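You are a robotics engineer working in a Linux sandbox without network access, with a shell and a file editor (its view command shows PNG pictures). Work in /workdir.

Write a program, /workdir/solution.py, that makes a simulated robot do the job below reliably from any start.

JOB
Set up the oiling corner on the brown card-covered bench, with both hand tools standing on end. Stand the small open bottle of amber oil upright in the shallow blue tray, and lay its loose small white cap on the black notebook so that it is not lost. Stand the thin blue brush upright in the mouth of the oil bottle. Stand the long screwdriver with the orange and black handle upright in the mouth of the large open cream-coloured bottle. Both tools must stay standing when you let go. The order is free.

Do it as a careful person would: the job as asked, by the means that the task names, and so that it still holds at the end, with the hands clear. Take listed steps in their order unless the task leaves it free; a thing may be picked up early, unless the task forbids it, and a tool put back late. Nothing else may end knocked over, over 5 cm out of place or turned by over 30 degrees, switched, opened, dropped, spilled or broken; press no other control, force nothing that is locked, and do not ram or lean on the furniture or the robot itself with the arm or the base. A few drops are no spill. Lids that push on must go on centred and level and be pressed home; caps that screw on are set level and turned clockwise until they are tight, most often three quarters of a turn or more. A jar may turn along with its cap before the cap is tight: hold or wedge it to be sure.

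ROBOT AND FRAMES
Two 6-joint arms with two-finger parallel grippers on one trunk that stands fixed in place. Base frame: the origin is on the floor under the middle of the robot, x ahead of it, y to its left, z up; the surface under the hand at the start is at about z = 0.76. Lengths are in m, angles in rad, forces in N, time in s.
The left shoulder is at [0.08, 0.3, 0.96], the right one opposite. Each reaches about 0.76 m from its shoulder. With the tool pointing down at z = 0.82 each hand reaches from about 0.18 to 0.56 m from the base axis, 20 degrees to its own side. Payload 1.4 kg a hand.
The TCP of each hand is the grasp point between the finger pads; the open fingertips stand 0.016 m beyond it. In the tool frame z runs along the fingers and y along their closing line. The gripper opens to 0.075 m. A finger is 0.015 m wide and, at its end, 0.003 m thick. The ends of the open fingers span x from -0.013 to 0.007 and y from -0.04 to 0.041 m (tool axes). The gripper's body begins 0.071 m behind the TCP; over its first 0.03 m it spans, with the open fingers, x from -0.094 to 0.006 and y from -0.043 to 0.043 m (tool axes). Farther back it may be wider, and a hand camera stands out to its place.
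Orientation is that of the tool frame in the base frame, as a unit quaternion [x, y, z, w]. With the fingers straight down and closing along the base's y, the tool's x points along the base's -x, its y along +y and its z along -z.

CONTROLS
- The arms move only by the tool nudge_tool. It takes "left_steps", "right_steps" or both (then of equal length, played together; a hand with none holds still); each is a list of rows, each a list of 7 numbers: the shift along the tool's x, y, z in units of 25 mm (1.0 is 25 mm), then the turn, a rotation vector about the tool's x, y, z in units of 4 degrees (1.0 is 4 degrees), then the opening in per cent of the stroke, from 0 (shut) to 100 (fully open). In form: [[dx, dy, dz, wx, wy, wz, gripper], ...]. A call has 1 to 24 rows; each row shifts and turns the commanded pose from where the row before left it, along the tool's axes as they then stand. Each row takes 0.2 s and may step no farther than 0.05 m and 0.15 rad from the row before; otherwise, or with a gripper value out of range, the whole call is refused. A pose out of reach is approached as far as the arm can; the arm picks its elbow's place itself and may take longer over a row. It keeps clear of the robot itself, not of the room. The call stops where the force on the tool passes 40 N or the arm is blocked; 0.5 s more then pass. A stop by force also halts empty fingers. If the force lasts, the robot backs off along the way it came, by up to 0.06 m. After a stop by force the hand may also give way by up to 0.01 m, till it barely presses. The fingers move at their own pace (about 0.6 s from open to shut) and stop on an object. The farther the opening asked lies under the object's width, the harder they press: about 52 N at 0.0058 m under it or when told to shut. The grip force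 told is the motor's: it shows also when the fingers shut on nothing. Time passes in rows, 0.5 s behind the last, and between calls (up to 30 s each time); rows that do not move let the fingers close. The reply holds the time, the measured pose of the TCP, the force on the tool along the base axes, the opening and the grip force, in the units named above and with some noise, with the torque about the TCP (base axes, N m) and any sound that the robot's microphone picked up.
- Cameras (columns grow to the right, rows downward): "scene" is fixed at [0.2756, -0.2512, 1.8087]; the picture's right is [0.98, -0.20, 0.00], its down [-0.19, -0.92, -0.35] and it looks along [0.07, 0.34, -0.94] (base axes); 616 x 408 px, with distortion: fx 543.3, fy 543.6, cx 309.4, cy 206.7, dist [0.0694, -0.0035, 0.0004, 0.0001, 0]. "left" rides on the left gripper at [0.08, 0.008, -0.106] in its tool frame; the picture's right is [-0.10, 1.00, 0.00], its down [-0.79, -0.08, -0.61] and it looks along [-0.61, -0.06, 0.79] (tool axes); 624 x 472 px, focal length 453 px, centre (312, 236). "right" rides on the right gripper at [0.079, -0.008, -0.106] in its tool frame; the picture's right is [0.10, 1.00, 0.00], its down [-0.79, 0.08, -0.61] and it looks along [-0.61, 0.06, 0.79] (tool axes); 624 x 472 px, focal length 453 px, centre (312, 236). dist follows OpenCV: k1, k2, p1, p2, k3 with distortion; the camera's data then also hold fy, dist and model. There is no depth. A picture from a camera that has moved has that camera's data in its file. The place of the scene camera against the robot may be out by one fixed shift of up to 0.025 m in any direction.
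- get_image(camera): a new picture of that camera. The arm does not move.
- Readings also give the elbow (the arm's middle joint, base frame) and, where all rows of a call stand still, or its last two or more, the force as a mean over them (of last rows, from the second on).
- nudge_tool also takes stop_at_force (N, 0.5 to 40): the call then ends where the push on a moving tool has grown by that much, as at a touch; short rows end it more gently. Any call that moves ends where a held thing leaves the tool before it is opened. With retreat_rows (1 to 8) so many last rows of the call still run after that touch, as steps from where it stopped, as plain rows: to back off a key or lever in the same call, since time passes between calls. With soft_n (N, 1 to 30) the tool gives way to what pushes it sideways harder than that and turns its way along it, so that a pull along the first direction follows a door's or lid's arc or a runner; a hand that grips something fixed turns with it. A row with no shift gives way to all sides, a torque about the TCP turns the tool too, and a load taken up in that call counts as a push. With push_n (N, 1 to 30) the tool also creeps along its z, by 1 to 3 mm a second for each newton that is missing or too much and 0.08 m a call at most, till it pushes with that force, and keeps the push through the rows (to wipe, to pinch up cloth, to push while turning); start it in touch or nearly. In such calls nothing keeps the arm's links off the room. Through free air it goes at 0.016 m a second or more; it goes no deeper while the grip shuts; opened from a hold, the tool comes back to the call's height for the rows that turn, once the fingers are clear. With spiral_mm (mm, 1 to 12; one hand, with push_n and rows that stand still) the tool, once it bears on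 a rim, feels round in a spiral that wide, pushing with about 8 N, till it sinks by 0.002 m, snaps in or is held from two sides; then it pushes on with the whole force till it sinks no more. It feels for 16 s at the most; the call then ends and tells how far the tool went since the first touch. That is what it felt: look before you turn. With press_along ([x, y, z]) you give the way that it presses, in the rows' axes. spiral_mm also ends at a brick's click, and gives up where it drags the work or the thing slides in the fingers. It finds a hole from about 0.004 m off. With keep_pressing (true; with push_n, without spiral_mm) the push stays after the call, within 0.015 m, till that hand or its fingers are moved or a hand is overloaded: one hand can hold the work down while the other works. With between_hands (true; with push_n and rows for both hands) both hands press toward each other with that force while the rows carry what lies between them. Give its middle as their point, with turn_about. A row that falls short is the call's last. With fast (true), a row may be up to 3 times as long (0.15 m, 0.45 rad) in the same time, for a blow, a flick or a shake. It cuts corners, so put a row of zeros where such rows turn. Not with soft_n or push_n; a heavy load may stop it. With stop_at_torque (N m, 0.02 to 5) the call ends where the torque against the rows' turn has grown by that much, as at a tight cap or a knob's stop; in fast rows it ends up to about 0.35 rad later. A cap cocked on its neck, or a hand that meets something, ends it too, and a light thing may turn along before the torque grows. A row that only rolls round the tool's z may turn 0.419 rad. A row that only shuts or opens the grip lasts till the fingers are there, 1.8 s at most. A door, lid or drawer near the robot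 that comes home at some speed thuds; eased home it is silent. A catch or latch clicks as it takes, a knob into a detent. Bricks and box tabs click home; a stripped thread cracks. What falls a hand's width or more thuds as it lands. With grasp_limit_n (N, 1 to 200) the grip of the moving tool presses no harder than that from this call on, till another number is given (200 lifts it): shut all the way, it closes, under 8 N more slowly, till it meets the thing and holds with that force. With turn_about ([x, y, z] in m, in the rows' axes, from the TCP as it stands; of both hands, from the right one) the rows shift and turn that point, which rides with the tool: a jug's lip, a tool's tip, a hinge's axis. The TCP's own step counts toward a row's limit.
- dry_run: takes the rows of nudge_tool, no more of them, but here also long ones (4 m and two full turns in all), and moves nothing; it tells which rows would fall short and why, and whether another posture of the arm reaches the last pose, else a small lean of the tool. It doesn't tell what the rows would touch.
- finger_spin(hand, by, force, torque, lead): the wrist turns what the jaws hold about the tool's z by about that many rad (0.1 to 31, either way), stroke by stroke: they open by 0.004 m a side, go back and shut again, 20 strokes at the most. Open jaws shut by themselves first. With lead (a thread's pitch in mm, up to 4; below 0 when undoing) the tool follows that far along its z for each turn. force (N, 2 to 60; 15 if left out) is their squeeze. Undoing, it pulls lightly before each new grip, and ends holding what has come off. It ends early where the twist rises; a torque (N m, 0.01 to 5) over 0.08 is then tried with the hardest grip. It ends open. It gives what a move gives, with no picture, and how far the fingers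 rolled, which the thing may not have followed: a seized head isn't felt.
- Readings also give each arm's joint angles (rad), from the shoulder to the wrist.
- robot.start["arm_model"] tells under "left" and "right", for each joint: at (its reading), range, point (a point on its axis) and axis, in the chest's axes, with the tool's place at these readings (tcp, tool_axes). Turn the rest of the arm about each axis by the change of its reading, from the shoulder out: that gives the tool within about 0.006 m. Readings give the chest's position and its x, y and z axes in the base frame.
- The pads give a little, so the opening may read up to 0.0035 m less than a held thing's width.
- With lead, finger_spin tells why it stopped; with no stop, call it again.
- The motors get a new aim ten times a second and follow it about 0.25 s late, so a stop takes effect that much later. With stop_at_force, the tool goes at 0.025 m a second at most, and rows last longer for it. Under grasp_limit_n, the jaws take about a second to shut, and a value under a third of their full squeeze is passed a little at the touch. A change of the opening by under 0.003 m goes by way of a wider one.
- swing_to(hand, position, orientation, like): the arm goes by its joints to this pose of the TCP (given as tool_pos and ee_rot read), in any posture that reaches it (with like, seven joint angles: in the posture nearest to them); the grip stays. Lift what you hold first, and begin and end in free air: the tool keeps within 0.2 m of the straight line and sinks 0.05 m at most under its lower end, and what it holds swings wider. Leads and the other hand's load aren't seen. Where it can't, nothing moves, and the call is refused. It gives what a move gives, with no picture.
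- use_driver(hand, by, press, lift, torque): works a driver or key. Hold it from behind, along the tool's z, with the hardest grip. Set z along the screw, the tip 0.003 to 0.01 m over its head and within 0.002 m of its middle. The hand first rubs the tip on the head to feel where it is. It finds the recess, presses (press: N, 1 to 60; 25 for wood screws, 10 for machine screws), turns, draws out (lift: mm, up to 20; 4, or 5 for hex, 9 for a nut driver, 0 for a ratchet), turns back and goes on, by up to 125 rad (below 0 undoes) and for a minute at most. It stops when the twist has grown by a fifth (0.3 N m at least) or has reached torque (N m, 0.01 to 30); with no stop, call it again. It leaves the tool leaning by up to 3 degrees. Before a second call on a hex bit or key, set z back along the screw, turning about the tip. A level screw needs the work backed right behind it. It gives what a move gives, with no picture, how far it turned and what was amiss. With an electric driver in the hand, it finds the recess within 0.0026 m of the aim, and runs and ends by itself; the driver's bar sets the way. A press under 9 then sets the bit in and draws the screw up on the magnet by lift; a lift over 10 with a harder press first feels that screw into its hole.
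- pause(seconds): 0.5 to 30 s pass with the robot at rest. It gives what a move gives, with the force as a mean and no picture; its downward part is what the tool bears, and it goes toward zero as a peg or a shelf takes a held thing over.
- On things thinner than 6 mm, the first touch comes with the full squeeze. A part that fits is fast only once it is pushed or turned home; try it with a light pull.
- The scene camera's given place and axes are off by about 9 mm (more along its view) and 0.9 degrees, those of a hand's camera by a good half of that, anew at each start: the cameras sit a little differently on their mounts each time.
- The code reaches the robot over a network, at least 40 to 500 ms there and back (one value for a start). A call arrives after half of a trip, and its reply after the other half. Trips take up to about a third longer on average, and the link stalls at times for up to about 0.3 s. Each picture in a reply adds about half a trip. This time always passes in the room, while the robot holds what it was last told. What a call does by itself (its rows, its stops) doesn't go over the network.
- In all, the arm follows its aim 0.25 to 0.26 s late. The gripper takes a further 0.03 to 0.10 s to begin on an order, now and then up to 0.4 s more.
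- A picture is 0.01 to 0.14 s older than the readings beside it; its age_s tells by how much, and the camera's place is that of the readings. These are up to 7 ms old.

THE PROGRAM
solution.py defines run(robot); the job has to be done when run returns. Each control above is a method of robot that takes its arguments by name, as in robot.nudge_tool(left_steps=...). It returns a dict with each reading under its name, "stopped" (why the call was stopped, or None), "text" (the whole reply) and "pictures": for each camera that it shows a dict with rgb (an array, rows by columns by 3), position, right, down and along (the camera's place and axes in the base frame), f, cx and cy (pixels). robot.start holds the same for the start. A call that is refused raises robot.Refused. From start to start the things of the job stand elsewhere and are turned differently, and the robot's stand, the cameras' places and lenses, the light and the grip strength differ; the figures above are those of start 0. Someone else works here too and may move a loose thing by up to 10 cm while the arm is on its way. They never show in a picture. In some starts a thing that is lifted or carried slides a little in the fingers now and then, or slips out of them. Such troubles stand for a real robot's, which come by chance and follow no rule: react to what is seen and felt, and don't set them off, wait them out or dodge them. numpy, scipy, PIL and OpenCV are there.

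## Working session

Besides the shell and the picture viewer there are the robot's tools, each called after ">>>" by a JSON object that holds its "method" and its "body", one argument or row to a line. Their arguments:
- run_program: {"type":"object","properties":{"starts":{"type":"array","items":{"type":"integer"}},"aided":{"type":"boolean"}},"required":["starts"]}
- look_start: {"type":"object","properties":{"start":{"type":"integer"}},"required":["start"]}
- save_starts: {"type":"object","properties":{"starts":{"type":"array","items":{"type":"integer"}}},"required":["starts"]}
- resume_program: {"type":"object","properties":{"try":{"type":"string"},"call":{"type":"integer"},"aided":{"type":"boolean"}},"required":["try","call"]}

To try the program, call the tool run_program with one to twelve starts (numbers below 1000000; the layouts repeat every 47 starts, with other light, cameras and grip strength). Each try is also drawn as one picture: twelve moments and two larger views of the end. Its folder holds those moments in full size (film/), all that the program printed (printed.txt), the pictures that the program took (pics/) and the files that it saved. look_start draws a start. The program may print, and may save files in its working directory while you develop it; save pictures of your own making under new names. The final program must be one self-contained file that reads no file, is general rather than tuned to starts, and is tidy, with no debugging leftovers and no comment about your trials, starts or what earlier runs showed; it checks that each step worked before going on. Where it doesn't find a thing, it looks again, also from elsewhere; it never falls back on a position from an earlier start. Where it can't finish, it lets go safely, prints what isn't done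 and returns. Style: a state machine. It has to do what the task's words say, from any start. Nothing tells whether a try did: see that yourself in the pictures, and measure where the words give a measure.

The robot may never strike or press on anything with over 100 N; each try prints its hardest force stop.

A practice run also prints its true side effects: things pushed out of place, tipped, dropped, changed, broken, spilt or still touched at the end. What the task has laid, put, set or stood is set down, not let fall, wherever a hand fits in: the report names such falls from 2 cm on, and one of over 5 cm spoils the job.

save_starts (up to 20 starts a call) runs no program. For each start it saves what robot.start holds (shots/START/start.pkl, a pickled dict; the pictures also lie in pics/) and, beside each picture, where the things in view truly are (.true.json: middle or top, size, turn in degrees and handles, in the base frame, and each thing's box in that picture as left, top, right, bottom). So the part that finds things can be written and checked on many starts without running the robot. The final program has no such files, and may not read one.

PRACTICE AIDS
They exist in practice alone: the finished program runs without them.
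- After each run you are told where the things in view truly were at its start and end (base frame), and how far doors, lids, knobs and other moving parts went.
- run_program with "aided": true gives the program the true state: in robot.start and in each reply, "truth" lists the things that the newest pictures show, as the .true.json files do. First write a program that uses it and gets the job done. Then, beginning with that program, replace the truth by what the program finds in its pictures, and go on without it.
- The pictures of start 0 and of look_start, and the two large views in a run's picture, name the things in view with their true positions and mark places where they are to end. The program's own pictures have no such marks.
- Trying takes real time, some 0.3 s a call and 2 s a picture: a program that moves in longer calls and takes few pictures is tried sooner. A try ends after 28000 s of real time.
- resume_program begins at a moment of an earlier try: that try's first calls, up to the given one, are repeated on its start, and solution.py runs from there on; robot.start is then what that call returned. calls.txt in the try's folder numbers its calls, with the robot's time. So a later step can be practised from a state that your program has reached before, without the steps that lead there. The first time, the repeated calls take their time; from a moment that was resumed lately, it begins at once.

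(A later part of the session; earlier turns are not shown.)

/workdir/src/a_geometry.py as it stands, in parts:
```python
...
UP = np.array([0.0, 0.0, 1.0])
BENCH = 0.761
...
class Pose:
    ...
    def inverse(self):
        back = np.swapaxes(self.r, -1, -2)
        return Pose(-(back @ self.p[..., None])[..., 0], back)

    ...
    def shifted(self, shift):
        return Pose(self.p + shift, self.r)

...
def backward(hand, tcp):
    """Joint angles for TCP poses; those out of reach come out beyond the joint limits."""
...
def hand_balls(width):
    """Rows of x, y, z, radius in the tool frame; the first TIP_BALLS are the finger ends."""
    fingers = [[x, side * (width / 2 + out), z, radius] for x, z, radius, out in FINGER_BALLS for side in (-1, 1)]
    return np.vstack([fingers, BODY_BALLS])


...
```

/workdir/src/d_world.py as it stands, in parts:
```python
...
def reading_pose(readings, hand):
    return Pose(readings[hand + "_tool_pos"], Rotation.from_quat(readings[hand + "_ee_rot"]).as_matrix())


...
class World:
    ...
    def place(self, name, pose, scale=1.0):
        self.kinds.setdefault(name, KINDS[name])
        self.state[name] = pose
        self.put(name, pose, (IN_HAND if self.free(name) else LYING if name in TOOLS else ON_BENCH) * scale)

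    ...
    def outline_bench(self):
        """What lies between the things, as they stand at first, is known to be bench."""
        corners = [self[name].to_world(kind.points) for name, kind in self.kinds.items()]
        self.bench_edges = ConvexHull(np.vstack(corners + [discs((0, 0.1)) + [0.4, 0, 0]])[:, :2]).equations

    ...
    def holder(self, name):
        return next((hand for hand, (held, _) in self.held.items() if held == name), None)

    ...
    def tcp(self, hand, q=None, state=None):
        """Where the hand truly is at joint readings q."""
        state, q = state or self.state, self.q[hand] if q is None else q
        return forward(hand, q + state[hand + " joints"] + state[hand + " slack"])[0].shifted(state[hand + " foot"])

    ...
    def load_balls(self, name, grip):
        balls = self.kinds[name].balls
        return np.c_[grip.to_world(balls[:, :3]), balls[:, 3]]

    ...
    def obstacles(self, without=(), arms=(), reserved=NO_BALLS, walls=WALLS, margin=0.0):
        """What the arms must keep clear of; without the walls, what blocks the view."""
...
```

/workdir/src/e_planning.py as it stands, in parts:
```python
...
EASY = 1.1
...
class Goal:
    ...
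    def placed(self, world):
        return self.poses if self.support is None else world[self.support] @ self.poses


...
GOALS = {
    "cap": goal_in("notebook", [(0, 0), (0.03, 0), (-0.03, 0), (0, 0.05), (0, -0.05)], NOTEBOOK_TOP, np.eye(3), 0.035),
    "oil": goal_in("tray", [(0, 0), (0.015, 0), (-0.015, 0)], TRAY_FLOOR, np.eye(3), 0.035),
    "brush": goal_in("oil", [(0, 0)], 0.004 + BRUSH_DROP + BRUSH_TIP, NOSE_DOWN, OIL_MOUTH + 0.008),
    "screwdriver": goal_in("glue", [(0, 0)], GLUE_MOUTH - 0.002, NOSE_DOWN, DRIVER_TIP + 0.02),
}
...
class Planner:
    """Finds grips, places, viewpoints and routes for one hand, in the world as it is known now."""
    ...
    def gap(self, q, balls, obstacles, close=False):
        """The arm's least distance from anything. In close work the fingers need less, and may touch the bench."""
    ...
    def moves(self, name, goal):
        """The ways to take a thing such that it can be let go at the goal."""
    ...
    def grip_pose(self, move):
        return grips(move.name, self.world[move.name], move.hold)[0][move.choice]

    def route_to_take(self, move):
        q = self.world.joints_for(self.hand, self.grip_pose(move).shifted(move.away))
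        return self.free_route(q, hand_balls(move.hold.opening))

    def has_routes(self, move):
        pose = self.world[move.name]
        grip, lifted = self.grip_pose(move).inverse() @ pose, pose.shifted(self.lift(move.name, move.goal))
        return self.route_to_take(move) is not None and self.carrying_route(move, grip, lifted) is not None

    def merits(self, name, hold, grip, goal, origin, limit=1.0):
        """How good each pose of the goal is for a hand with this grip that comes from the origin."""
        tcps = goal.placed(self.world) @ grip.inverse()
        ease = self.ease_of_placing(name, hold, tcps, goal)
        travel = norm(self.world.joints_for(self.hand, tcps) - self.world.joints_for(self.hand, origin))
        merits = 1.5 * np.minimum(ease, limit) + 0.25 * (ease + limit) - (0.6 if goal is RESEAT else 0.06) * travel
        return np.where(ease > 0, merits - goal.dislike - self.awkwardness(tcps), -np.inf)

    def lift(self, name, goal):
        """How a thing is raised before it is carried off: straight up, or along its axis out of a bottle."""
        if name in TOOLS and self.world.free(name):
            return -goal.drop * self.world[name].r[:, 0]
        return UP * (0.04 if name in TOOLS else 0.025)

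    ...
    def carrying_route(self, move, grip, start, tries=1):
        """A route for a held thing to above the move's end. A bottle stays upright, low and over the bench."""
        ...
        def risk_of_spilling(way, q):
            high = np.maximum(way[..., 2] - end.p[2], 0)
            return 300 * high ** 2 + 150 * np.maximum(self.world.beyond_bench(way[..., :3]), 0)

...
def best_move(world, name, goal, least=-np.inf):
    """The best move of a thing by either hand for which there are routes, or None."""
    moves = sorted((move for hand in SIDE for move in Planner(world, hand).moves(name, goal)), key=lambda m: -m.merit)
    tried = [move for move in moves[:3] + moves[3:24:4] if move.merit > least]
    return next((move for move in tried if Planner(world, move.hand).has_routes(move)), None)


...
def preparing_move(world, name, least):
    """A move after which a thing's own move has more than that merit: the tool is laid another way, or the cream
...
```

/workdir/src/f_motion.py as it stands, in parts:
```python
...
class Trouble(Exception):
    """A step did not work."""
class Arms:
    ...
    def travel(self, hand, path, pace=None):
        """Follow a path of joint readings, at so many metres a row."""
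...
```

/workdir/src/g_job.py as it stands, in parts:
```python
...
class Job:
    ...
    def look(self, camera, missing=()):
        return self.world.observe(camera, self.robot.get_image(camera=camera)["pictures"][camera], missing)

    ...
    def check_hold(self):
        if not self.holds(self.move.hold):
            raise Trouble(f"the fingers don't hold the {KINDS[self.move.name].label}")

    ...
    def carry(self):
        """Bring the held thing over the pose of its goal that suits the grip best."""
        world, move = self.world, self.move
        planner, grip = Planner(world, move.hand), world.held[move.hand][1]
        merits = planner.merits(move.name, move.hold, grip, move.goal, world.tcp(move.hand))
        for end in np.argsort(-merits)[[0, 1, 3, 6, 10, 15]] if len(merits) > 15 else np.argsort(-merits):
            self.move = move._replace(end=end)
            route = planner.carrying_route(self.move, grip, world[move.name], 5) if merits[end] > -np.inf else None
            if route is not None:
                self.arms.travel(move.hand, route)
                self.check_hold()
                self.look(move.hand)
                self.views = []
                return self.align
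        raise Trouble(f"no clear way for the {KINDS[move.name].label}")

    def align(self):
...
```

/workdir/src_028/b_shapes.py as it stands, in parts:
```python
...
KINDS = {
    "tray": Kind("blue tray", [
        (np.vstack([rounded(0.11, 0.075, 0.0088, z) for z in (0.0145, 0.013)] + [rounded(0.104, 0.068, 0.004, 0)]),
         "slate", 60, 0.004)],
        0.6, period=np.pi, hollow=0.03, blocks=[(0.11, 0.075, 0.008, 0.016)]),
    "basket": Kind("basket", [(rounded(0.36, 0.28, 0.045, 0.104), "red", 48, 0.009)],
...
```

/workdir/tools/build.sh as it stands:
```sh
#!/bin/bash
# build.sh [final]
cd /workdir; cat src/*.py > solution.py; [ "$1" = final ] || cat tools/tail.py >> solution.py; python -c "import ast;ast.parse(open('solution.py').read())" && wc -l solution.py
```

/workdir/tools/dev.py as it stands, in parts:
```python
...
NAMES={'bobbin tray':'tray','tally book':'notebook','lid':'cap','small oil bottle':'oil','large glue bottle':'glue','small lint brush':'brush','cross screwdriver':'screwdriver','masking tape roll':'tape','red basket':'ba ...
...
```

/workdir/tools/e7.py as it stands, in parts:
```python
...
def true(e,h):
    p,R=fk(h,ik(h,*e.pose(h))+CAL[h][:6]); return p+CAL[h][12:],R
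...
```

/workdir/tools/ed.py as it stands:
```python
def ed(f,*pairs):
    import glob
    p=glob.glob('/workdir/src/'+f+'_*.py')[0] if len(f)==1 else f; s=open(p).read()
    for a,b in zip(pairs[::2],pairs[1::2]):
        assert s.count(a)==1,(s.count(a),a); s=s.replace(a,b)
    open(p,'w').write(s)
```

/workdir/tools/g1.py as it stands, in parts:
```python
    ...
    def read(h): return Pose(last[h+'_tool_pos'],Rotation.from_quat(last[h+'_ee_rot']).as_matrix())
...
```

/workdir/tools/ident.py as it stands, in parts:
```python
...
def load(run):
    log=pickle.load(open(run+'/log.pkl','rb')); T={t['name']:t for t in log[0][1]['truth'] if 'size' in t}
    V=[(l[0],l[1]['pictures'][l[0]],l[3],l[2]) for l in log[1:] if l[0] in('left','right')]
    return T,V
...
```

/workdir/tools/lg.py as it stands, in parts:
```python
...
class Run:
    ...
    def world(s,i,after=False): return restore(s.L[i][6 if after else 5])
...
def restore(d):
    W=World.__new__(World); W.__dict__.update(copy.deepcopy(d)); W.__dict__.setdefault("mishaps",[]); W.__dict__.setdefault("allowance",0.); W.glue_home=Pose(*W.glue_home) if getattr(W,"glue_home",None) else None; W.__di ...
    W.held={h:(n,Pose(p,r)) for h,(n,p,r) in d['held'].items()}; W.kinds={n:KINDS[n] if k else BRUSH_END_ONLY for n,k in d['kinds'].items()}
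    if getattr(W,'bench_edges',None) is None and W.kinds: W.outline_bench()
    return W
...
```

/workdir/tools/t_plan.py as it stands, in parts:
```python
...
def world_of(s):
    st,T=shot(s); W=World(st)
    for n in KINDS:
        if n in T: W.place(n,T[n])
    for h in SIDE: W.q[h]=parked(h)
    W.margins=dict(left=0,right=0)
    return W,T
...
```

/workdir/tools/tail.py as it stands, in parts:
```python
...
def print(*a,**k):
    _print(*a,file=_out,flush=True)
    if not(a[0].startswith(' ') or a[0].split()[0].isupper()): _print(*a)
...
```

```bash
cd /workdir/tools; export OMP_NUM_THREADS=1 OPENBLAS_NUM_THREADS=1; cat > t_fall.py <<'EOF'
exec(open('/workdir/tools/lg.py').read())
# what a fall did to the oil bottle, by height
n=0
for d in sorted(glob.glob('/workdir/runs/0[123]*')):
    if int(d[14:17])<17 or not glob.glob(d+'/log.pkl'): continue
    R=Run(d.split('/')[-1]); W=None; fell=None; n+=1
    for e in R.log:
        if e[0]=='state':
            try: W=restore(e[4])
            except Exception: W=None
        if e[0]=='look' and fell:
            t=[t for t in e[7] or [] if NAMES.get(t['name'])=='oil']
            if t: print(d[14:],fell[0],'height %.0f at'%((fell[1][2]-BENCH)*1e3),fell[1][:2],'-> ',t[0]['centre'],'TIPPED' if t[0]['centre'][2]<.8 else ''); fell=None
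        if e[0]=='reply' and W and W.holder('oil'):
            h=W.holder('oil')
            if h+'_steps' in e[2] and e[2][h+'_steps'][-1][6]==0 and e[3][h+'_width']<.003:
                p=(W.tcp(h,backward(h,reading_pose(e[3],h)))@W.held[h][1]).p; fell=('w%.0f'%(W.width[h]*1e3),p); W=None
print(n,'runs')
EOF
python t_fall.py; python - <<'EOF'
import json,glob
for s in (10,21,5):
  for f in glob.glob(f'/workdir/shots/{s}/pics/*.true.json'):
    for t in json.load(open(f))['things']:
        if t['name']=='shoe upper' and t['centre'][2]<.79: print(s,{k:v for k,v in t.items() if k in('centre','size','foot_top_z','top','yaw')})
EOF
```

```text
017_start14 w21 height 103 at [ 0.617 -0.193] ->  [0.637, -0.205, 0.809] 
021_start5 w22 height 79 at [ 0.542 -0.388] ->  [0.559, -0.319, 0.809] 
026_start54 w21 height 105 at [ 0.567 -0.14 ] ->  [0.603, -0.14, 0.809] 
027_start5 w10 height 146 at [ 0.607 -0.259] ->  [0.569, -0.272, 0.786] TIPPED
027_start54 w0 height 105 at [ 0.582 -0.144] ->  [0.609, -0.153, 0.809] 
027_start54 w0 height 111 at [ 0.563 -0.136] ->  [0.576, -0.158, 0.809] 
028_start5 w0 height 93 at [ 0.591 -0.211] ->  [0.601, -0.23, 0.809] 
028_start70 w16 height 78 at [ 0.498 -0.299] ->  [0.542, -0.295, 0.809] 
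029_start1072 w20 height 74 at [ 0.568 -0.29 ] ->  [0.591, -0.268, 0.809] 
030_start2040 w0 height 136 at [ 0.484 -0.122] ->  [0.482, -0.243, 0.786] TIPPED
88 runs
```

```bash
cd /workdir; cp -r src src_030; cd tools; export OMP_NUM_THREADS=1 OPENBLAS_NUM_THREADS=1; python - <<'EOF'
from ed import ed
ed('e','''    def has_routes(self, move):
        pose = self.world[move.name]
        grip, lifted = self.grip_pose(move).inverse() @ pose, pose.shifted(self.lift(move.name, move.goal))
        return self.route_to_take(move) is not None and self.carrying_route(move, grip, lifted) is not None
''','''    def routed_merit(self, move):
        """A move's merit in view of its routes; minus infinity if it has none."""
        if self.route_to_take(move) is None:
            return -np.inf
        pose = self.world[move.name]
        grip, lifted = self.grip_pose(move).inverse() @ pose, pose.shifted(self.lift(move.name, move.goal))
        return move.merit - self.drawback(move, grip, self.carrying_route(move, grip, lifted, 1 + (move.name == "oil")))

    def drawback(self, move, grip, route):
        """How little a carrying route is liked: the open oil bottle would spill if it fell from high up."""
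        if route is None:
            return np.inf
        height = (self.world.tcp(self.hand, route) @ grip).p[:, 2].max() - BENCH
        return 15 * max(height - 0.095, 0) * (move.name == "oil")
''',
'''            return 300 * high ** 2 + 150''','''            return 9000 * high ** 3 + 150''',
'''    tried = [move for move in moves[:3] + moves[3:24:4] if move.merit > least]
    return next((move for move in tried if Planner(world, move.hand).has_routes(move)), None)
''','''    best = None
    for move in moves[:3] + moves[3:40:4]:
        merit = Planner(world, move.hand).routed_merit(move) if move.merit > least else least
        if merit > least:
            best, least = move._replace(merit=merit), merit
    return best
''')
ed('g','''        for end in np.argsort(-merits)[[0, 1, 3, 6, 10, 15]] if len(merits) > 15 else np.argsort(-merits):
            self.move = move._replace(end=end)
            route = planner.carrying_route(self.move, grip, world[move.name], 5) if merits[end] > -np.inf else None
            if route is not None:
                self.arms.travel(move.hand, route)
                self.check_hold()
                self.look(move.hand)
                self.views = []
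                return self.align
        raise Trouble(f"no clear way for the {KINDS[move.name].label}")
''','''        best, way = -np.inf, None
        for end in np.argsort(-merits)[[0, 1, 3, 6, 10, 15]] if len(merits) > 15 else np.argsort(-merits):
            if merits[end] > best:
                route = planner.carrying_route(move._replace(end=end), grip, world[move.name], 5)
                merit = merits[end] - planner.drawback(move, grip, route)
                if merit > best:
                    best, way, self.move = merit, route, move._replace(end=end)
        if way is None:
            raise Trouble(f"no clear way for the {KINDS[move.name].label}")
        self.arms.travel(move.hand, way)
        self.check_hold()
        self.look(move.hand)
        self.views = []
        return self.align
''')
EOF
cat > t_low3.py <<'EOF'
import sys
exec(open('/workdir/tools/t_plan.py').read().split("if __name__")[0])
if len(sys.argv)>2: exec(compile(''.join(open(f).read() for f in sorted(glob.glob('/workdir/'+sys.argv[2]+'/*.py'))),'old','exec')); exec(open('/workdir/tools/dev.py').read().split('np.set_printoptions')[1].split('\n',1)[1])
# the oil step as the job would plan it: glue shift, merit, greatest height, least gap
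for s in eval(sys.argv[1]):
    W,T=world_of(s); W.glue_home=W['glue']; W.outline_bench(); W.place('cap',GOALS['cap'].placed(W)[0]); t=''; t0=time.time()
    for k in range(4):
        m=best_move(W,'oil',GOALS['oil']); merit=m.merit if m else -np.inf
        if merit<EASY and k<2+(not m):
            f=preparing_move(W,'oil',merit+.25)
            if f: t+='g%.1f>'%f.merit; W.place(f.name,f.goal.placed(W)[f.end]); continue
        break
    if not m: print(s,'NONE'); continue
    P=Planner(W,m.hand); tcp=P.grip_pose(m); grip=tcp.inverse()@W['oil']; me=P.merits('oil',m.hold,grip,m.goal,tcp); best,way=-np.inf,None
    for end in np.argsort(-me)[[0,1,3,6,10,15]]:
        if me[end]>best:
            r=P.carrying_route(m._replace(end=end),grip,W['oil'].shifted(UP*.025),5); x=me[end]-(P.drawback(m,grip,r) if hasattr(P,'drawback') else np.inf if r is None else 0)
            if x>best: best,way=x,r
    if way is None: print(s,'NO WAY'); continue
    p=(W.tcp(m.hand,way)@grip).p; gap=P.gap(way,np.vstack([hand_balls(m.hold.width),W.load_balls('oil',grip)]),P.obstacles(['oil']))
    print('%2d %s%.1f h%d g%d %.0fs'%(s,t,m.merit,(p[:,2].max()-BENCH)*1e3,gap[15:-15].min()*1e3,time.time()-t0),flush=True)
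EOF
(timeout 570 python t_low3.py "range(39)" src_030 > /tmp/p0.txt 2>&1 & timeout 570 python t_low3.py "range(39)" > /tmp/p1.txt 2>&1; wait); paste /tmp/p0.txt /tmp/p1.txt | expand -t 30
```

```text
 0 1.5 h129 g19 5s             0 1.5 h80 g23 6s
 1 1.2 h154 g19 4s             1 0.9 h83 g23 28s
 2 1.5 h125 g18 6s             2 1.5 h81 g25 6s
 3 1.9 h138 g28 6s             3 1.7 h81 g27 15s
 4 1.7 h150 g25 5s             4 1.2 h86 g24 27s
 5 0.7 h129 g10 11s            5 0.7 h85 g4 14s
 6 1.8 h109 g17 6s             6 1.8 h94 g17 9s
 7 1.4 h85 g15 5s              7 1.4 h82 g14 6s
 8 g1.4>1.3 h106 g26 10s       8 g1.4>1.3 h94 g22 19s
 9 g0.1>0.5 h109 g22 16s       9 g0.1>0.4 h97 g18 43s
10 1.2 h132 g20 4s            10 1.2 h79 g25 5s
11 1.7 h81 g29 5s             11 1.7 h79 g29 5s
12 1.8 h90 g29 5s             12 1.8 h82 g28 5s
13 1.7 h79 g25 5s             13 1.7 h78 g27 6s
14 g0.7>1.2 h134 g23 16s      14 g0.7>0.9 h87 g18 79s
15 1.7 h81 g27 5s             15 1.7 h82 g27 5s
16 g1.4>1.4 h95 g24 9s        16 g1.4>1.4 h82 g26 10s
17 1.8 h81 g27 5s             17 1.8 h82 g27 4s
18 1.9 h88 g28 6s             18 1.9 h79 g28 4s
19 0.8 h125 g17 8s            19 g1.0>1.6 h81 g25 9s
20 1.7 h82 g28 5s             20 1.7 h80 g29 4s
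21 g1.5>1.4 h103 g23 17s      21 g1.5>1.4 h94 g22 21s
22 1.8 h87 g31 5s             22 1.8 h83 g26 4s
23 1.8 h85 g27 5s             23 1.8 h80 g28 4s
24 1.1 h146 g19 6s            24 g1.1>1.3 h80 g27 21s
25 g1.4>1.3 h118 g23 9s       25 g1.4>1.3 h96 g20 30s
26 1.5 h88 g28 4s             26 1.5 h82 g30 5s
27 g1.4>1.3 h109 g29 12s      27 g1.4>1.3 h91 g24 23s
28 1.0 h120 g23 8s            28 0.9 h98 g19 19s
29 1.4 h115 g19 4s            29 1.2 h105 g19 23s
30 1.5 h84 g29 4s             30 1.5 h80 g29 6s
31 1.8 h81 g29 5s             31 1.8 h79 g29 6s
32 1.7 h81 g29 5s             32 1.7 h79 g28 6s
33 g1.6>1.3 h91 g28 9s        33 g1.6>1.3 h78 g24 13s
34 1.8 h83 g29 5s             34 1.8 h81 g28 6s
35 1.5 h80 g26 4s             35 1.5 h83 g27 6s
36 g1.2>1.4 h123 g22 14s      36 g1.2>1.2 h104 g19 42s
37 g1.4>1.4 h86 g29 8s        37 g1.4>1.4 h82 g27 10s
38 1.6 h79 g29 4s             38 1.6 h83 g23 4s
```

```bash
cd /workdir; awk 'length>120 {print FILENAME":"FNR}' src/*.py; python tools/t_unused.py | head -2; tools/build.sh
```

```text
never read: ['_', '__getitem__', '__init__', '__matmul__', 'numpy']
undefined: ['np', 'refusal', 'trouble']
1861 solution.py
```

>>> {"method": "run_program", "body": {
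  "starts": [2040,5,3008,3009,3012,3013,3022,3032],
  "aided": true
}}

```text
start 2040: the program ran to its end; ended at 508 s after 245 calls; force stops 0; side effects: none; picture: runs/031_start2040/film.png
truly, at the start (base frame, m): small oil bottle middle [0.546, -0.244, 0.809], turned -155.0 degrees; bobbin tray middle [0.42, -0.09, 0.769], turned 90.0 degrees; small lint brush middle [0.305, -0.129, 0.766], turned 73.0 degrees; cross screwdriver middle [0.243, -0.147, 0.775], turned 86.0 degrees; large glue bottle middle [0.458, -0.224, 0.846], turned 98.0 degrees; lid middle [0.32, -0.04, 0.768], turned 90.0 degrees; tally book middle [0.3, 0.12, 0.768], turned 180.0 degrees; masking tape roll middle [0.382, -0.3, 0.782], turned 90.0 degrees; strap snippet middle [0.328, -0.112, 0.762], its own corners [[0.336, -0.121, 0.762], [0.333, -0.102, 0.762], [0.319, -0.104, 0.762], [0.322, -0.123, 0.762]], 100% lying open; shoe upper middle [0.528, 0.111, 0.829], its own corners [[0.536, 0.193, 0.813], [0.472, 0.172, 0.814], [0.517, 0.012, 0.813], [0.594, 0.037, 0.811]], 100% lying open; shoe upper middle [0.527, 0.111, 0.826], its own corners [[0.536, 0.193, 0.811], [0.472, 0.172, 0.81], [0.517, 0.012, 0.81], [0.593, 0.037, 0.809]], 100% lying open; shoe upper middle [0.527, 0.111, 0.824], its own corners [[0.536, 0.193, 0.807], [0.472, 0.172, 0.808], [0.517, 0.012, 0.807], [0.593, 0.037, 0.807]], 100% lying open; shoe upper middle [0.527, 0.111, 0.821], its own corners [[0.536, 0.193, 0.805], [0.472, 0.172, 0.805], [0.517, 0.012, 0.804], [0.593, 0.037, 0.804]], 100% lying open; shoe upper middle [0.528, 0.111, 0.818], its own corners [[0.536, 0.193, 0.802], [0.472, 0.172, 0.802], [0.518, 0.012, 0.802], [0.593, 0.037, 0.802]], 100% lying open; shoe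 upper middle [0.528, 0.111, 0.816], its own corners [[0.536, 0.193, 0.8], [0.473, 0.172, 0.8], [0.518, 0.012, 0.8], [0.593, 0.037, 0.8]], 100% lying open; red basket middle [0.577, 0.096, 0.814], turned 108.0 degrees
truly, at the end (base frame, m): small oil bottle middle [0.42, -0.092, 0.814], turned -149.0 degrees; bobbin tray middle [0.42, -0.09, 0.769], turned 90.0 degrees; small lint brush middle [0.42, -0.091, 0.825], turned 180.0 degrees; cross screwdriver middle [0.431, -0.208, 0.93], turned 168.0 degrees; large glue bottle middle [0.434, -0.208, 0.846], turned 98.0 degrees; lid middle [0.297, 0.118, 0.781], turned 96.0 degrees; tally book middle [0.3, 0.12, 0.768], turned -180.0 degrees; masking tape roll middle [0.382, -0.3, 0.782], turned 90.0 degrees; lid middle [0.662, -0.373, 0.945], turned 90.0 degrees
carry: the right arm stopped: stopped in row 8 (right hand): the held thing left the tool; the commanded pose is now the measured one
end t508 calls 245 cpu 80

start 5: the program ran to its end; ended at 437 s after 233 calls; force stops 0; side effects: none; picture: runs/031_start5/film.png
truly, at the start (base frame, m): small oil bottle middle [0.605, -0.231, 0.809], turned 91.0 degrees; bobbin tray middle [0.47, -0.09, 0.769], turned 90.0 degrees; small lint brush middle [0.354, -0.207, 0.764], turned -83.0 degrees; cross screwdriver middle [0.297, -0.104, 0.777], turned -81.0 degrees; large glue bottle middle [0.508, -0.224, 0.846], turned 98.0 degrees; lid middle [0.37, -0.04, 0.768], turned 90.0 degrees; tally book middle [0.325, 0.148, 0.768], turned 167.0 degrees; masking tape roll middle [0.432, -0.3, 0.782], turned 90.0 degrees; strap snippet middle [0.378, -0.112, 0.762], its own corners [[0.386, -0.121, 0.762], [0.383, -0.102, 0.762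], [0.369, -0.104, 0.762], [0.372, -0.123, 0.762]], 100% lying open; shoe upper middle [0.578, 0.111, 0.829], its own corners [[0.586, 0.193, 0.813], [0.522, 0.172, 0.814], [0.567, 0.012, 0.813], [0.644, 0.037, 0.811]], 100% lying open; shoe upper middle [0.577, 0.111, 0.826], its own corners [[0.586, 0.193, 0.811], [0.522, 0.172, 0.81], [0.567, 0.012, 0.81], [0.643, 0.037, 0.809]], 100% lying open; shoe upper middle [0.577, 0.111, 0.824], its own corners [[0.586, 0.193, 0.807], [0.522, 0.172, 0.808], [0.567, 0.012, 0.807], [0.643, 0.037, 0.807]], 100% lying open; shoe upper middle [0.577, 0.111, 0.821], its own corners [[0.586, 0.193, 0.805], [0.522, 0.172, 0.805], [0.567, 0.012, 0.804], [0.643, 0.037, 0.804]], 100% lying open; shoe upper middle [0.578, 0.111, 0.818], its own corners [[0.586, 0.193, 0.802], [0.522, 0.172, 0.802], [0.568, 0.012, 0.802], [0.643, 0.037, 0.802]], 100% lying open; shoe upper middle [0.578, 0.111, 0.816], its own corners [[0.586, 0.193, 0.8], [0.523, 0.172, 0.8], [0.568, 0.012, 0.8], [0.643, 0.037, 0.8]], 100% lying open; small tape roll middle [0.675, -0.317, 0.766], turned 90.0 degrees
truly, at the end (base frame, m): small oil bottle middle [0.468, -0.09, 0.814], turned 89.0 degrees; bobbin tray middle [0.47, -0.09, 0.769], turned 90.0 degrees; small lint brush middle [0.468, -0.089, 0.825], turned -72.0 degrees; cross screwdriver middle [0.507, -0.224, 0.93], turned 37.0 degrees; large glue bottle middle [0.509, -0.224, 0.846], turned 98.0 degrees; lid middle [0.323, 0.148, 0.781], turned 105.0 degrees; tally book middle [0.325, 0.148, 0.768], turned 167.0 degrees; masking tape roll middle [0.432, -0.3, 0.782], turned 90.0 degrees
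end t437 calls 233 cpu 62

start 3008: the program ran to its end; ended at 964 s after 494 calls; force stops 0; side effects: none; picture: runs/031_start3008/film.png
truly, at the start (base frame, m): small oil bottle middle [0.551, -0.172, 0.809], turned -110.0 degrees; bobbin tray middle [0.42, 0.01, 0.769], turned 90.0 degrees; small lint brush middle [0.319, -0.022, 0.767], turned 71.0 degrees; cross screwdriver middle [0.25, -0.02, 0.777], turned 90.0 degrees; large glue bottle middle [0.458, -0.124, 0.846], turned 98.0 degrees; lid middle [0.32, 0.06, 0.768], turned 90.0 degrees; tally book middle [0.267, 0.268, 0.768], turned -172.0 degrees; masking tape roll middle [0.382, -0.2, 0.782], turned 90.0 degrees; shoe upper middle [0.528, 0.211, 0.829], its own corners [[0.536, 0.293, 0.813], [0.472, 0.272, 0.814], [0.517, 0.112, 0.813], [0.594, 0.137, 0.811]], 100% lying open; shoe upper middle [0.527, 0.211, 0.826], its own corners [[0.536, 0.293, 0.811], [0.472, 0.272, 0.81], [0.517, 0.112, 0.81], [0.593, 0.137, 0.809]], 100% lying open; shoe upper middle [0.527, 0.211, 0.824], its own corners [[0.536, 0.293, 0.807], [0.472, 0.272, 0.808], [0.517, 0.112, 0.807], [0.593, 0.137, 0.807]], 100% lying open; shoe upper middle [0.527, 0.211, 0.821], its own corners [[0.536, 0.293, 0.805], [0.472, 0.272, 0.805], [0.517, 0.112, 0.804], [0.593, 0.137, 0.804]], 100% lying open; shoe upper middle [0.528, 0.211, 0.818], its own corners [[0.536, 0.293, 0.802], [0.472, 0.272, 0.802], [0.518, 0.112, 0.802], [0.593, 0.137, 0.802]], 100% lying open; shoe upper middle [0.528, 0.211, 0.816], its own corners [[0.536, 0.293, 0.8], [0.473, 0.272, 0.8], [0.518, 0.112, 0.8], [0.593, 0.137, 0.8]], 100% lying open; red basket middle [0.577, 0.196, 0.814], turned 108.0 degrees; black insole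 board pack middle [0.577, 0.196, 0.782], turned 108.0 degrees
truly, at the end (base frame, m): small oil bottle middle [0.407, 0.012, 0.814], turned -102.0 degrees; bobbin tray middle [0.406, 0.013, 0.769], turned 87.0 degrees; small lint brush middle [0.409, 0.013, 0.825], turned 178.0 degrees; cross screwdriver middle [0.457, -0.124, 0.93], turned 116.0 degrees; large glue bottle middle [0.458, -0.124, 0.846], turned 98.0 degrees; lid middle [0.266, 0.266, 0.781], turned 115.0 degrees; tally book middle [0.267, 0.268, 0.768], turned -172.0 degrees; masking tape roll middle [0.382, -0.2, 0.782], turned 90.0 degrees
end t964 calls 494 cpu 138

start 3009: the program ran to its end; ended at 505 s after 278 calls; force stops 0; side effects: none; picture: runs/031_start3009/film.png
truly, at the start (base frame, m): small oil bottle middle [0.623, -0.136, 0.809], turned -13.0 degrees; bobbin tray middle [0.47, 0.01, 0.769], turned 90.0 degrees; small lint brush middle [0.4, -0.091, 0.764], turned -173.0 degrees; cross screwdriver middle [0.291, -0.093, 0.775], turned -89.0 degrees; large glue bottle middle [0.508, -0.124, 0.846], turned 98.0 degrees; lid middle [0.37, 0.06, 0.768], turned 90.0 degrees; tally book middle [0.295, 0.264, 0.768], turned -166.0 degrees; masking tape roll middle [0.432, -0.2, 0.782], turned 90.0 degrees; shoe upper middle [0.578, 0.211, 0.829], its own corners [[0.586, 0.293, 0.813], [0.522, 0.272, 0.814], [0.567, 0.112, 0.813], [0.644, 0.137, 0.811]], 100% lying open; shoe upper middle [0.577, 0.211, 0.826], its own corners [[0.586, 0.293, 0.811], [0.522, 0.272, 0.81], [0.567, 0.112, 0.81], [0.643, 0.137, 0.809]], 100% lying open; shoe upper middle [0.577, 0.211, 0.824], its own corners [[0.586, 0.293, 0.807], [0.522, 0.272, 0.808], [0.567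, 0.112, 0.807], [0.643, 0.137, 0.807]], 100% lying open; shoe upper middle [0.577, 0.211, 0.821], its own corners [[0.586, 0.293, 0.805], [0.522, 0.272, 0.805], [0.567, 0.112, 0.804], [0.643, 0.137, 0.804]], 100% lying open; shoe upper middle [0.578, 0.211, 0.818], its own corners [[0.586, 0.293, 0.802], [0.522, 0.272, 0.802], [0.568, 0.112, 0.802], [0.643, 0.137, 0.802]], 100% lying open; shoe upper middle [0.578, 0.211, 0.816], its own corners [[0.586, 0.293, 0.8], [0.523, 0.272, 0.8], [0.568, 0.112, 0.8], [0.643, 0.137, 0.8]], 100% lying open; red basket middle [0.627, 0.196, 0.814], turned 108.0 degrees; black insole board pack middle [0.627, 0.196, 0.782], turned 108.0 degrees
truly, at the end (base frame, m): small oil bottle middle [0.471, 0.014, 0.814], turned -38.0 degrees; bobbin tray middle [0.47, 0.01, 0.769], turned 90.0 degrees; small lint brush middle [0.474, 0.016, 0.825], turned 59.0 degrees; cross screwdriver middle [0.507, -0.124, 0.929], turned 44.0 degrees; large glue bottle middle [0.508, -0.124, 0.846], turned 98.0 degrees; lid middle [0.291, 0.259, 0.781], turned 120.0 degrees; tally book middle [0.295, 0.264, 0.768], turned -166.0 degrees; masking tape roll middle [0.432, -0.2, 0.782], turned 90.0 degrees
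end t504 calls 278 cpu 82

start 3012: the program ran to its end; ended at 449 s after 226 calls; force stops 0; side effects: none; picture: runs/031_start3012/film.png
truly, at the start (base frame, m): small oil bottle middle [0.6, -0.207, 0.809], turned 96.0 degrees; bobbin tray middle [0.42, -0.04, 0.769], turned 90.0 degrees; small lint brush middle [0.239, -0.18, 0.764], turned 119.0 degrees; cross screwdriver middle [0.246, -0.013, 0.777], turned 107.0 degrees; large glue bottle middle [0.458, -0.174, 0.846], turned 98.0 degrees; lid middle [0.32, 0.01, 0.768], turned 90.0 degrees; tally book middle [0.286, 0.227, 0.768], turned -4.0 degrees; masking tape roll middle [0.382, -0.25, 0.782], turned 90.0 degrees; shoe upper middle [0.528, 0.161, 0.829], its own corners [[0.536, 0.243, 0.813], [0.472, 0.222, 0.814], [0.517, 0.062, 0.813], [0.594, 0.087, 0.811]], 100% lying open; shoe upper middle [0.527, 0.161, 0.826], its own corners [[0.536, 0.243, 0.811], [0.472, 0.222, 0.81], [0.517, 0.062, 0.81], [0.593, 0.087, 0.809]], 100% lying open; shoe upper middle [0.527, 0.161, 0.824], its own corners [[0.536, 0.243, 0.807], [0.472, 0.222, 0.808], [0.517, 0.062, 0.807], [0.593, 0.087, 0.807]], 100% lying open; shoe upper middle [0.527, 0.161, 0.821], its own corners [[0.536, 0.243, 0.805], [0.472, 0.222, 0.805], [0.517, 0.062, 0.804], [0.593, 0.087, 0.804]], 100% lying open; shoe upper middle [0.528, 0.161, 0.818], its own corners [[0.536, 0.243, 0.802], [0.472, 0.222, 0.802], [0.518, 0.062, 0.802], [0.593, 0.087, 0.802]], 100% lying open; shoe upper middle [0.528, 0.161, 0.816], its own corners [[0.536, 0.243, 0.8], [0.473, 0.222, 0.8], [0.518, 0.062, 0.8], [0.593, 0.087, 0.8]], 100% lying open; red basket middle [0.577, 0.146, 0.814], turned 108.0 degrees; small tape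 roll middle [0.625, -0.267, 0.766], turned 90.0 degrees
truly, at the end (base frame, m): small oil bottle middle [0.421, -0.039, 0.814], turned 95.0 degrees; bobbin tray middle [0.42, -0.04, 0.769], turned 90.0 degrees; small lint brush middle [0.422, -0.038, 0.825], turned 180.0 degrees; cross screwdriver middle [0.457, -0.174, 0.929], turned 40.0 degrees; large glue bottle middle [0.458, -0.174, 0.846], turned 98.0 degrees; lid middle [0.289, 0.227, 0.781], turned 114.0 degrees; tally book middle [0.286, 0.227, 0.768], turned -4.0 degrees; masking tape roll middle [0.382, -0.25, 0.782], turned 90.0 degrees
end t449 calls 226 cpu 76

start 3013: the program ran to its end; ended at 679 s after 378 calls; force stops 0; side effects: none; picture: runs/031_start3013/film.png
truly, at the start (base frame, m): small oil bottle middle [0.605, -0.231, 0.809], turned 91.0 degrees; bobbin tray middle [0.47, -0.09, 0.769], turned 90.0 degrees; small lint brush middle [0.354, -0.207, 0.764], turned -83.0 degrees; cross screwdriver middle [0.297, -0.104, 0.777], turned -81.0 degrees; large glue bottle middle [0.508, -0.224, 0.846], turned 98.0 degrees; lid middle [0.37, -0.04, 0.768], turned 90.0 degrees; tally book middle [0.325, 0.148, 0.768], turned 167.0 degrees; masking tape roll middle [0.432, -0.3, 0.782], turned 90.0 degrees; strap snippet middle [0.378, -0.112, 0.762], its own corners [[0.386, -0.121, 0.762], [0.383, -0.102, 0.762], [0.369, -0.104, 0.762], [0.372, -0.123, 0.762]], 100% lying open; shoe upper middle [0.578, 0.111, 0.829], its own corners [[0.586, 0.193, 0.813], [0.522, 0.172, 0.814], [0.567, 0.012, 0.813], [0.644, 0.037, 0.811]], 100% lying open; shoe upper middle [0.577, 0.111, 0.826], its own corners [[0.586, 0.193, 0.811], [0.522, 0.172, 0.81],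 [0.567, 0.012, 0.81], [0.643, 0.037, 0.809]], 100% lying open; shoe upper middle [0.577, 0.111, 0.824], its own corners [[0.586, 0.193, 0.807], [0.522, 0.172, 0.808], [0.567, 0.012, 0.807], [0.643, 0.037, 0.807]], 100% lying open; shoe upper middle [0.577, 0.111, 0.821], its own corners [[0.586, 0.193, 0.805], [0.522, 0.172, 0.805], [0.567, 0.012, 0.804], [0.643, 0.037, 0.804]], 100% lying open; shoe upper middle [0.578, 0.111, 0.818], its own corners [[0.586, 0.193, 0.802], [0.522, 0.172, 0.802], [0.568, 0.012, 0.802], [0.643, 0.037, 0.802]], 100% lying open; shoe upper middle [0.578, 0.111, 0.816], its own corners [[0.586, 0.193, 0.8], [0.523, 0.172, 0.8], [0.568, 0.012, 0.8], [0.643, 0.037, 0.8]], 100% lying open; small tape roll middle [0.675, -0.317, 0.766], turned 90.0 degrees
truly, at the end (base frame, m): small oil bottle middle [0.466, -0.091, 0.814], turned 60.0 degrees; bobbin tray middle [0.47, -0.09, 0.769], turned 90.0 degrees; small lint brush middle [0.466, -0.091, 0.825], turned -180.0 degrees; cross screwdriver middle [0.481, -0.207, 0.93], turned -47.0 degrees; large glue bottle middle [0.481, -0.203, 0.846], turned 96.0 degrees; lid middle [0.325, 0.147, 0.781], turned 67.0 degrees; tally book middle [0.325, 0.148, 0.768], turned 167.0 degrees; masking tape roll middle [0.432, -0.3, 0.782], turned 90.0 degrees
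reach: the oil bottle is not where it was
reach: the oil bottle is not where it was
reach: the oil bottle is not where it was
carry: no clear way for the blue brush
carry: no clear way for the blue brush
end t679 calls 378 cpu 119

start 3022: the program ran to its end; ended at 710 s after 362 calls; force stops 0; side effects: none; picture: runs/031_start3022/film.png
truly, at the start (base frame, m): small oil bottle middle [0.646, -0.192, 0.809], turned 90.0 degrees; bobbin tray middle [0.47, -0.04, 0.769], turned 90.0 degrees; small lint brush middle [0.38, -0.096, 0.766], turned -61.0 degrees; cross screwdriver middle [0.3, -0.07, 0.777], turned 90.0 degrees; large glue bottle middle [0.552, -0.209, 0.846], turned -70.0 degrees; lid middle [0.37, 0.01, 0.768], turned 90.0 degrees; tally book middle [0.329, 0.295, 0.768], turned 177.0 degrees; masking tape roll middle [0.432, -0.25, 0.782], turned 90.0 degrees; shoe upper middle [0.578, 0.161, 0.829], its own corners [[0.586, 0.243, 0.813], [0.522, 0.222, 0.814], [0.567, 0.062, 0.813], [0.644, 0.087, 0.811]], 100% lying open; shoe upper middle [0.577, 0.161, 0.826], its own corners [[0.586, 0.243, 0.811], [0.522, 0.222, 0.81], [0.567, 0.062, 0.81], [0.643, 0.087, 0.809]], 100% lying open; shoe upper middle [0.577, 0.161, 0.824], its own corners [[0.586, 0.243, 0.807], [0.522, 0.222, 0.808], [0.567, 0.062, 0.807], [0.643, 0.087, 0.807]], 100% lying open; shoe upper middle [0.577, 0.161, 0.821], its own corners [[0.586, 0.243, 0.805], [0.522, 0.222, 0.805], [0.567, 0.062, 0.804], [0.643, 0.087, 0.804]], 100% lying open; shoe upper middle [0.578, 0.161, 0.818], its own corners [[0.586, 0.243, 0.802], [0.522, 0.222, 0.802], [0.568, 0.062, 0.802], [0.643, 0.087, 0.802]], 100% lying open; shoe upper middle [0.578, 0.161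, 0.816], its own corners [[0.586, 0.243, 0.8], [0.523, 0.222, 0.8], [0.568, 0.062, 0.8], [0.643, 0.087, 0.8]], 100% lying open; strap snippet middle [0.378, -0.062, 0.762], its own corners [[0.386, -0.071, 0.762], [0.383, -0.052, 0.762], [0.369, -0.054, 0.762], [0.372, -0.073, 0.762]], 100% lying open; red basket middle [0.627, 0.146, 0.814], turned 108.0 degrees
truly, at the end (base frame, m): small oil bottle middle [0.47, -0.043, 0.814], turned 96.0 degrees; bobbin tray middle [0.47, -0.04, 0.769], turned 90.0 degrees; small lint brush middle [0.471, -0.044, 0.825], turned 180.0 degrees; cross screwdriver middle [0.515, -0.2, 0.93], turned 40.0 degrees; large glue bottle middle [0.517, -0.205, 0.846], turned -64.0 degrees; lid middle [0.328, 0.293, 0.781], turned 116.0 degrees; tally book middle [0.329, 0.295, 0.768], turned 177.0 degrees; masking tape roll middle [0.432, -0.25, 0.782], turned 90.0 degrees
lower: the right arm did not get where it was sent
end t709 calls 362 cpu 129

start 3032: the program ran to its end; ended at 420 s after 235 calls; force stops 0; side effects: none; picture: runs/031_start3032/film.png
truly, at the start (base frame, m): small oil bottle middle [0.613, -0.145, 0.809], turned -105.0 degrees; bobbin tray middle [0.47, 0.01, 0.769], turned 90.0 degrees; small lint brush middle [0.376, -0.091, 0.764], turned 50.0 degrees; cross screwdriver middle [0.281, 0.011, 0.777], turned 93.0 degrees; large glue bottle middle [0.508, -0.124, 0.846], turned 98.0 degrees; lid middle [0.37, 0.06, 0.768], turned 90.0 degrees; tally book middle [0.297, 0.266, 0.768], turned -91.0 degrees; masking tape roll middle [0.432, -0.2, 0.782], turned 90.0 degrees; shoe upper middle [0.578, 0.211, 0.829], its own corners [[0.586, 0.293, 0.813], [0.522, 0.272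, 0.814], [0.567, 0.112, 0.813], [0.644, 0.137, 0.811]], 100% lying open; shoe upper middle [0.577, 0.211, 0.826], its own corners [[0.586, 0.293, 0.811], [0.522, 0.272, 0.81], [0.567, 0.112, 0.81], [0.643, 0.137, 0.809]], 100% lying open; shoe upper middle [0.577, 0.211, 0.824], its own corners [[0.586, 0.293, 0.807], [0.522, 0.272, 0.808], [0.567, 0.112, 0.807], [0.643, 0.137, 0.807]], 100% lying open; shoe upper middle [0.577, 0.211, 0.821], its own corners [[0.586, 0.293, 0.805], [0.522, 0.272, 0.805], [0.567, 0.112, 0.804], [0.643, 0.137, 0.804]], 100% lying open; shoe upper middle [0.578, 0.211, 0.818], its own corners [[0.586, 0.293, 0.802], [0.522, 0.272, 0.802], [0.568, 0.112, 0.802], [0.643, 0.137, 0.802]], 100% lying open; shoe upper middle [0.578, 0.211, 0.816], its own corners [[0.586, 0.293, 0.8], [0.523, 0.272, 0.8], [0.568, 0.112, 0.8], [0.643, 0.137, 0.8]], 100% lying open; red basket middle [0.627, 0.196, 0.814], turned 108.0 degrees; black insole board pack middle [0.627, 0.196, 0.782], turned 108.0 degrees
truly, at the end (base frame, m): small oil bottle middle [0.472, 0.007, 0.814], turned -123.0 degrees; bobbin tray middle [0.47, 0.01, 0.769], turned 90.0 degrees; small lint brush middle [0.472, 0.006, 0.825], turned -8.0 degrees; cross screwdriver middle [0.507, -0.125, 0.93], turned -98.0 degrees; large glue bottle middle [0.508, -0.124, 0.846], turned 98.0 degrees; lid middle [0.302, 0.262, 0.781], turned 129.0 degrees; tally book middle [0.297, 0.266, 0.768], turned -91.0 degrees
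end t420 calls 235 cpu 62
```

```bash
cd /workdir; ls; wc -l solution.py src/*
```

```text
__pycache__
pics
runs
shots
solution.py
src
src_018
src_021
src_023
src_027
src_028
src_030
start0
tools
viz
  1861 solution.py
   151 src/a_geometry.py
   120 src/b_shapes.py
   186 src/c_vision.py
   442 src/d_world.py
   344 src/e_planning.py
   111 src/f_motion.py
   447 src/g_job.py
  3662 total
```

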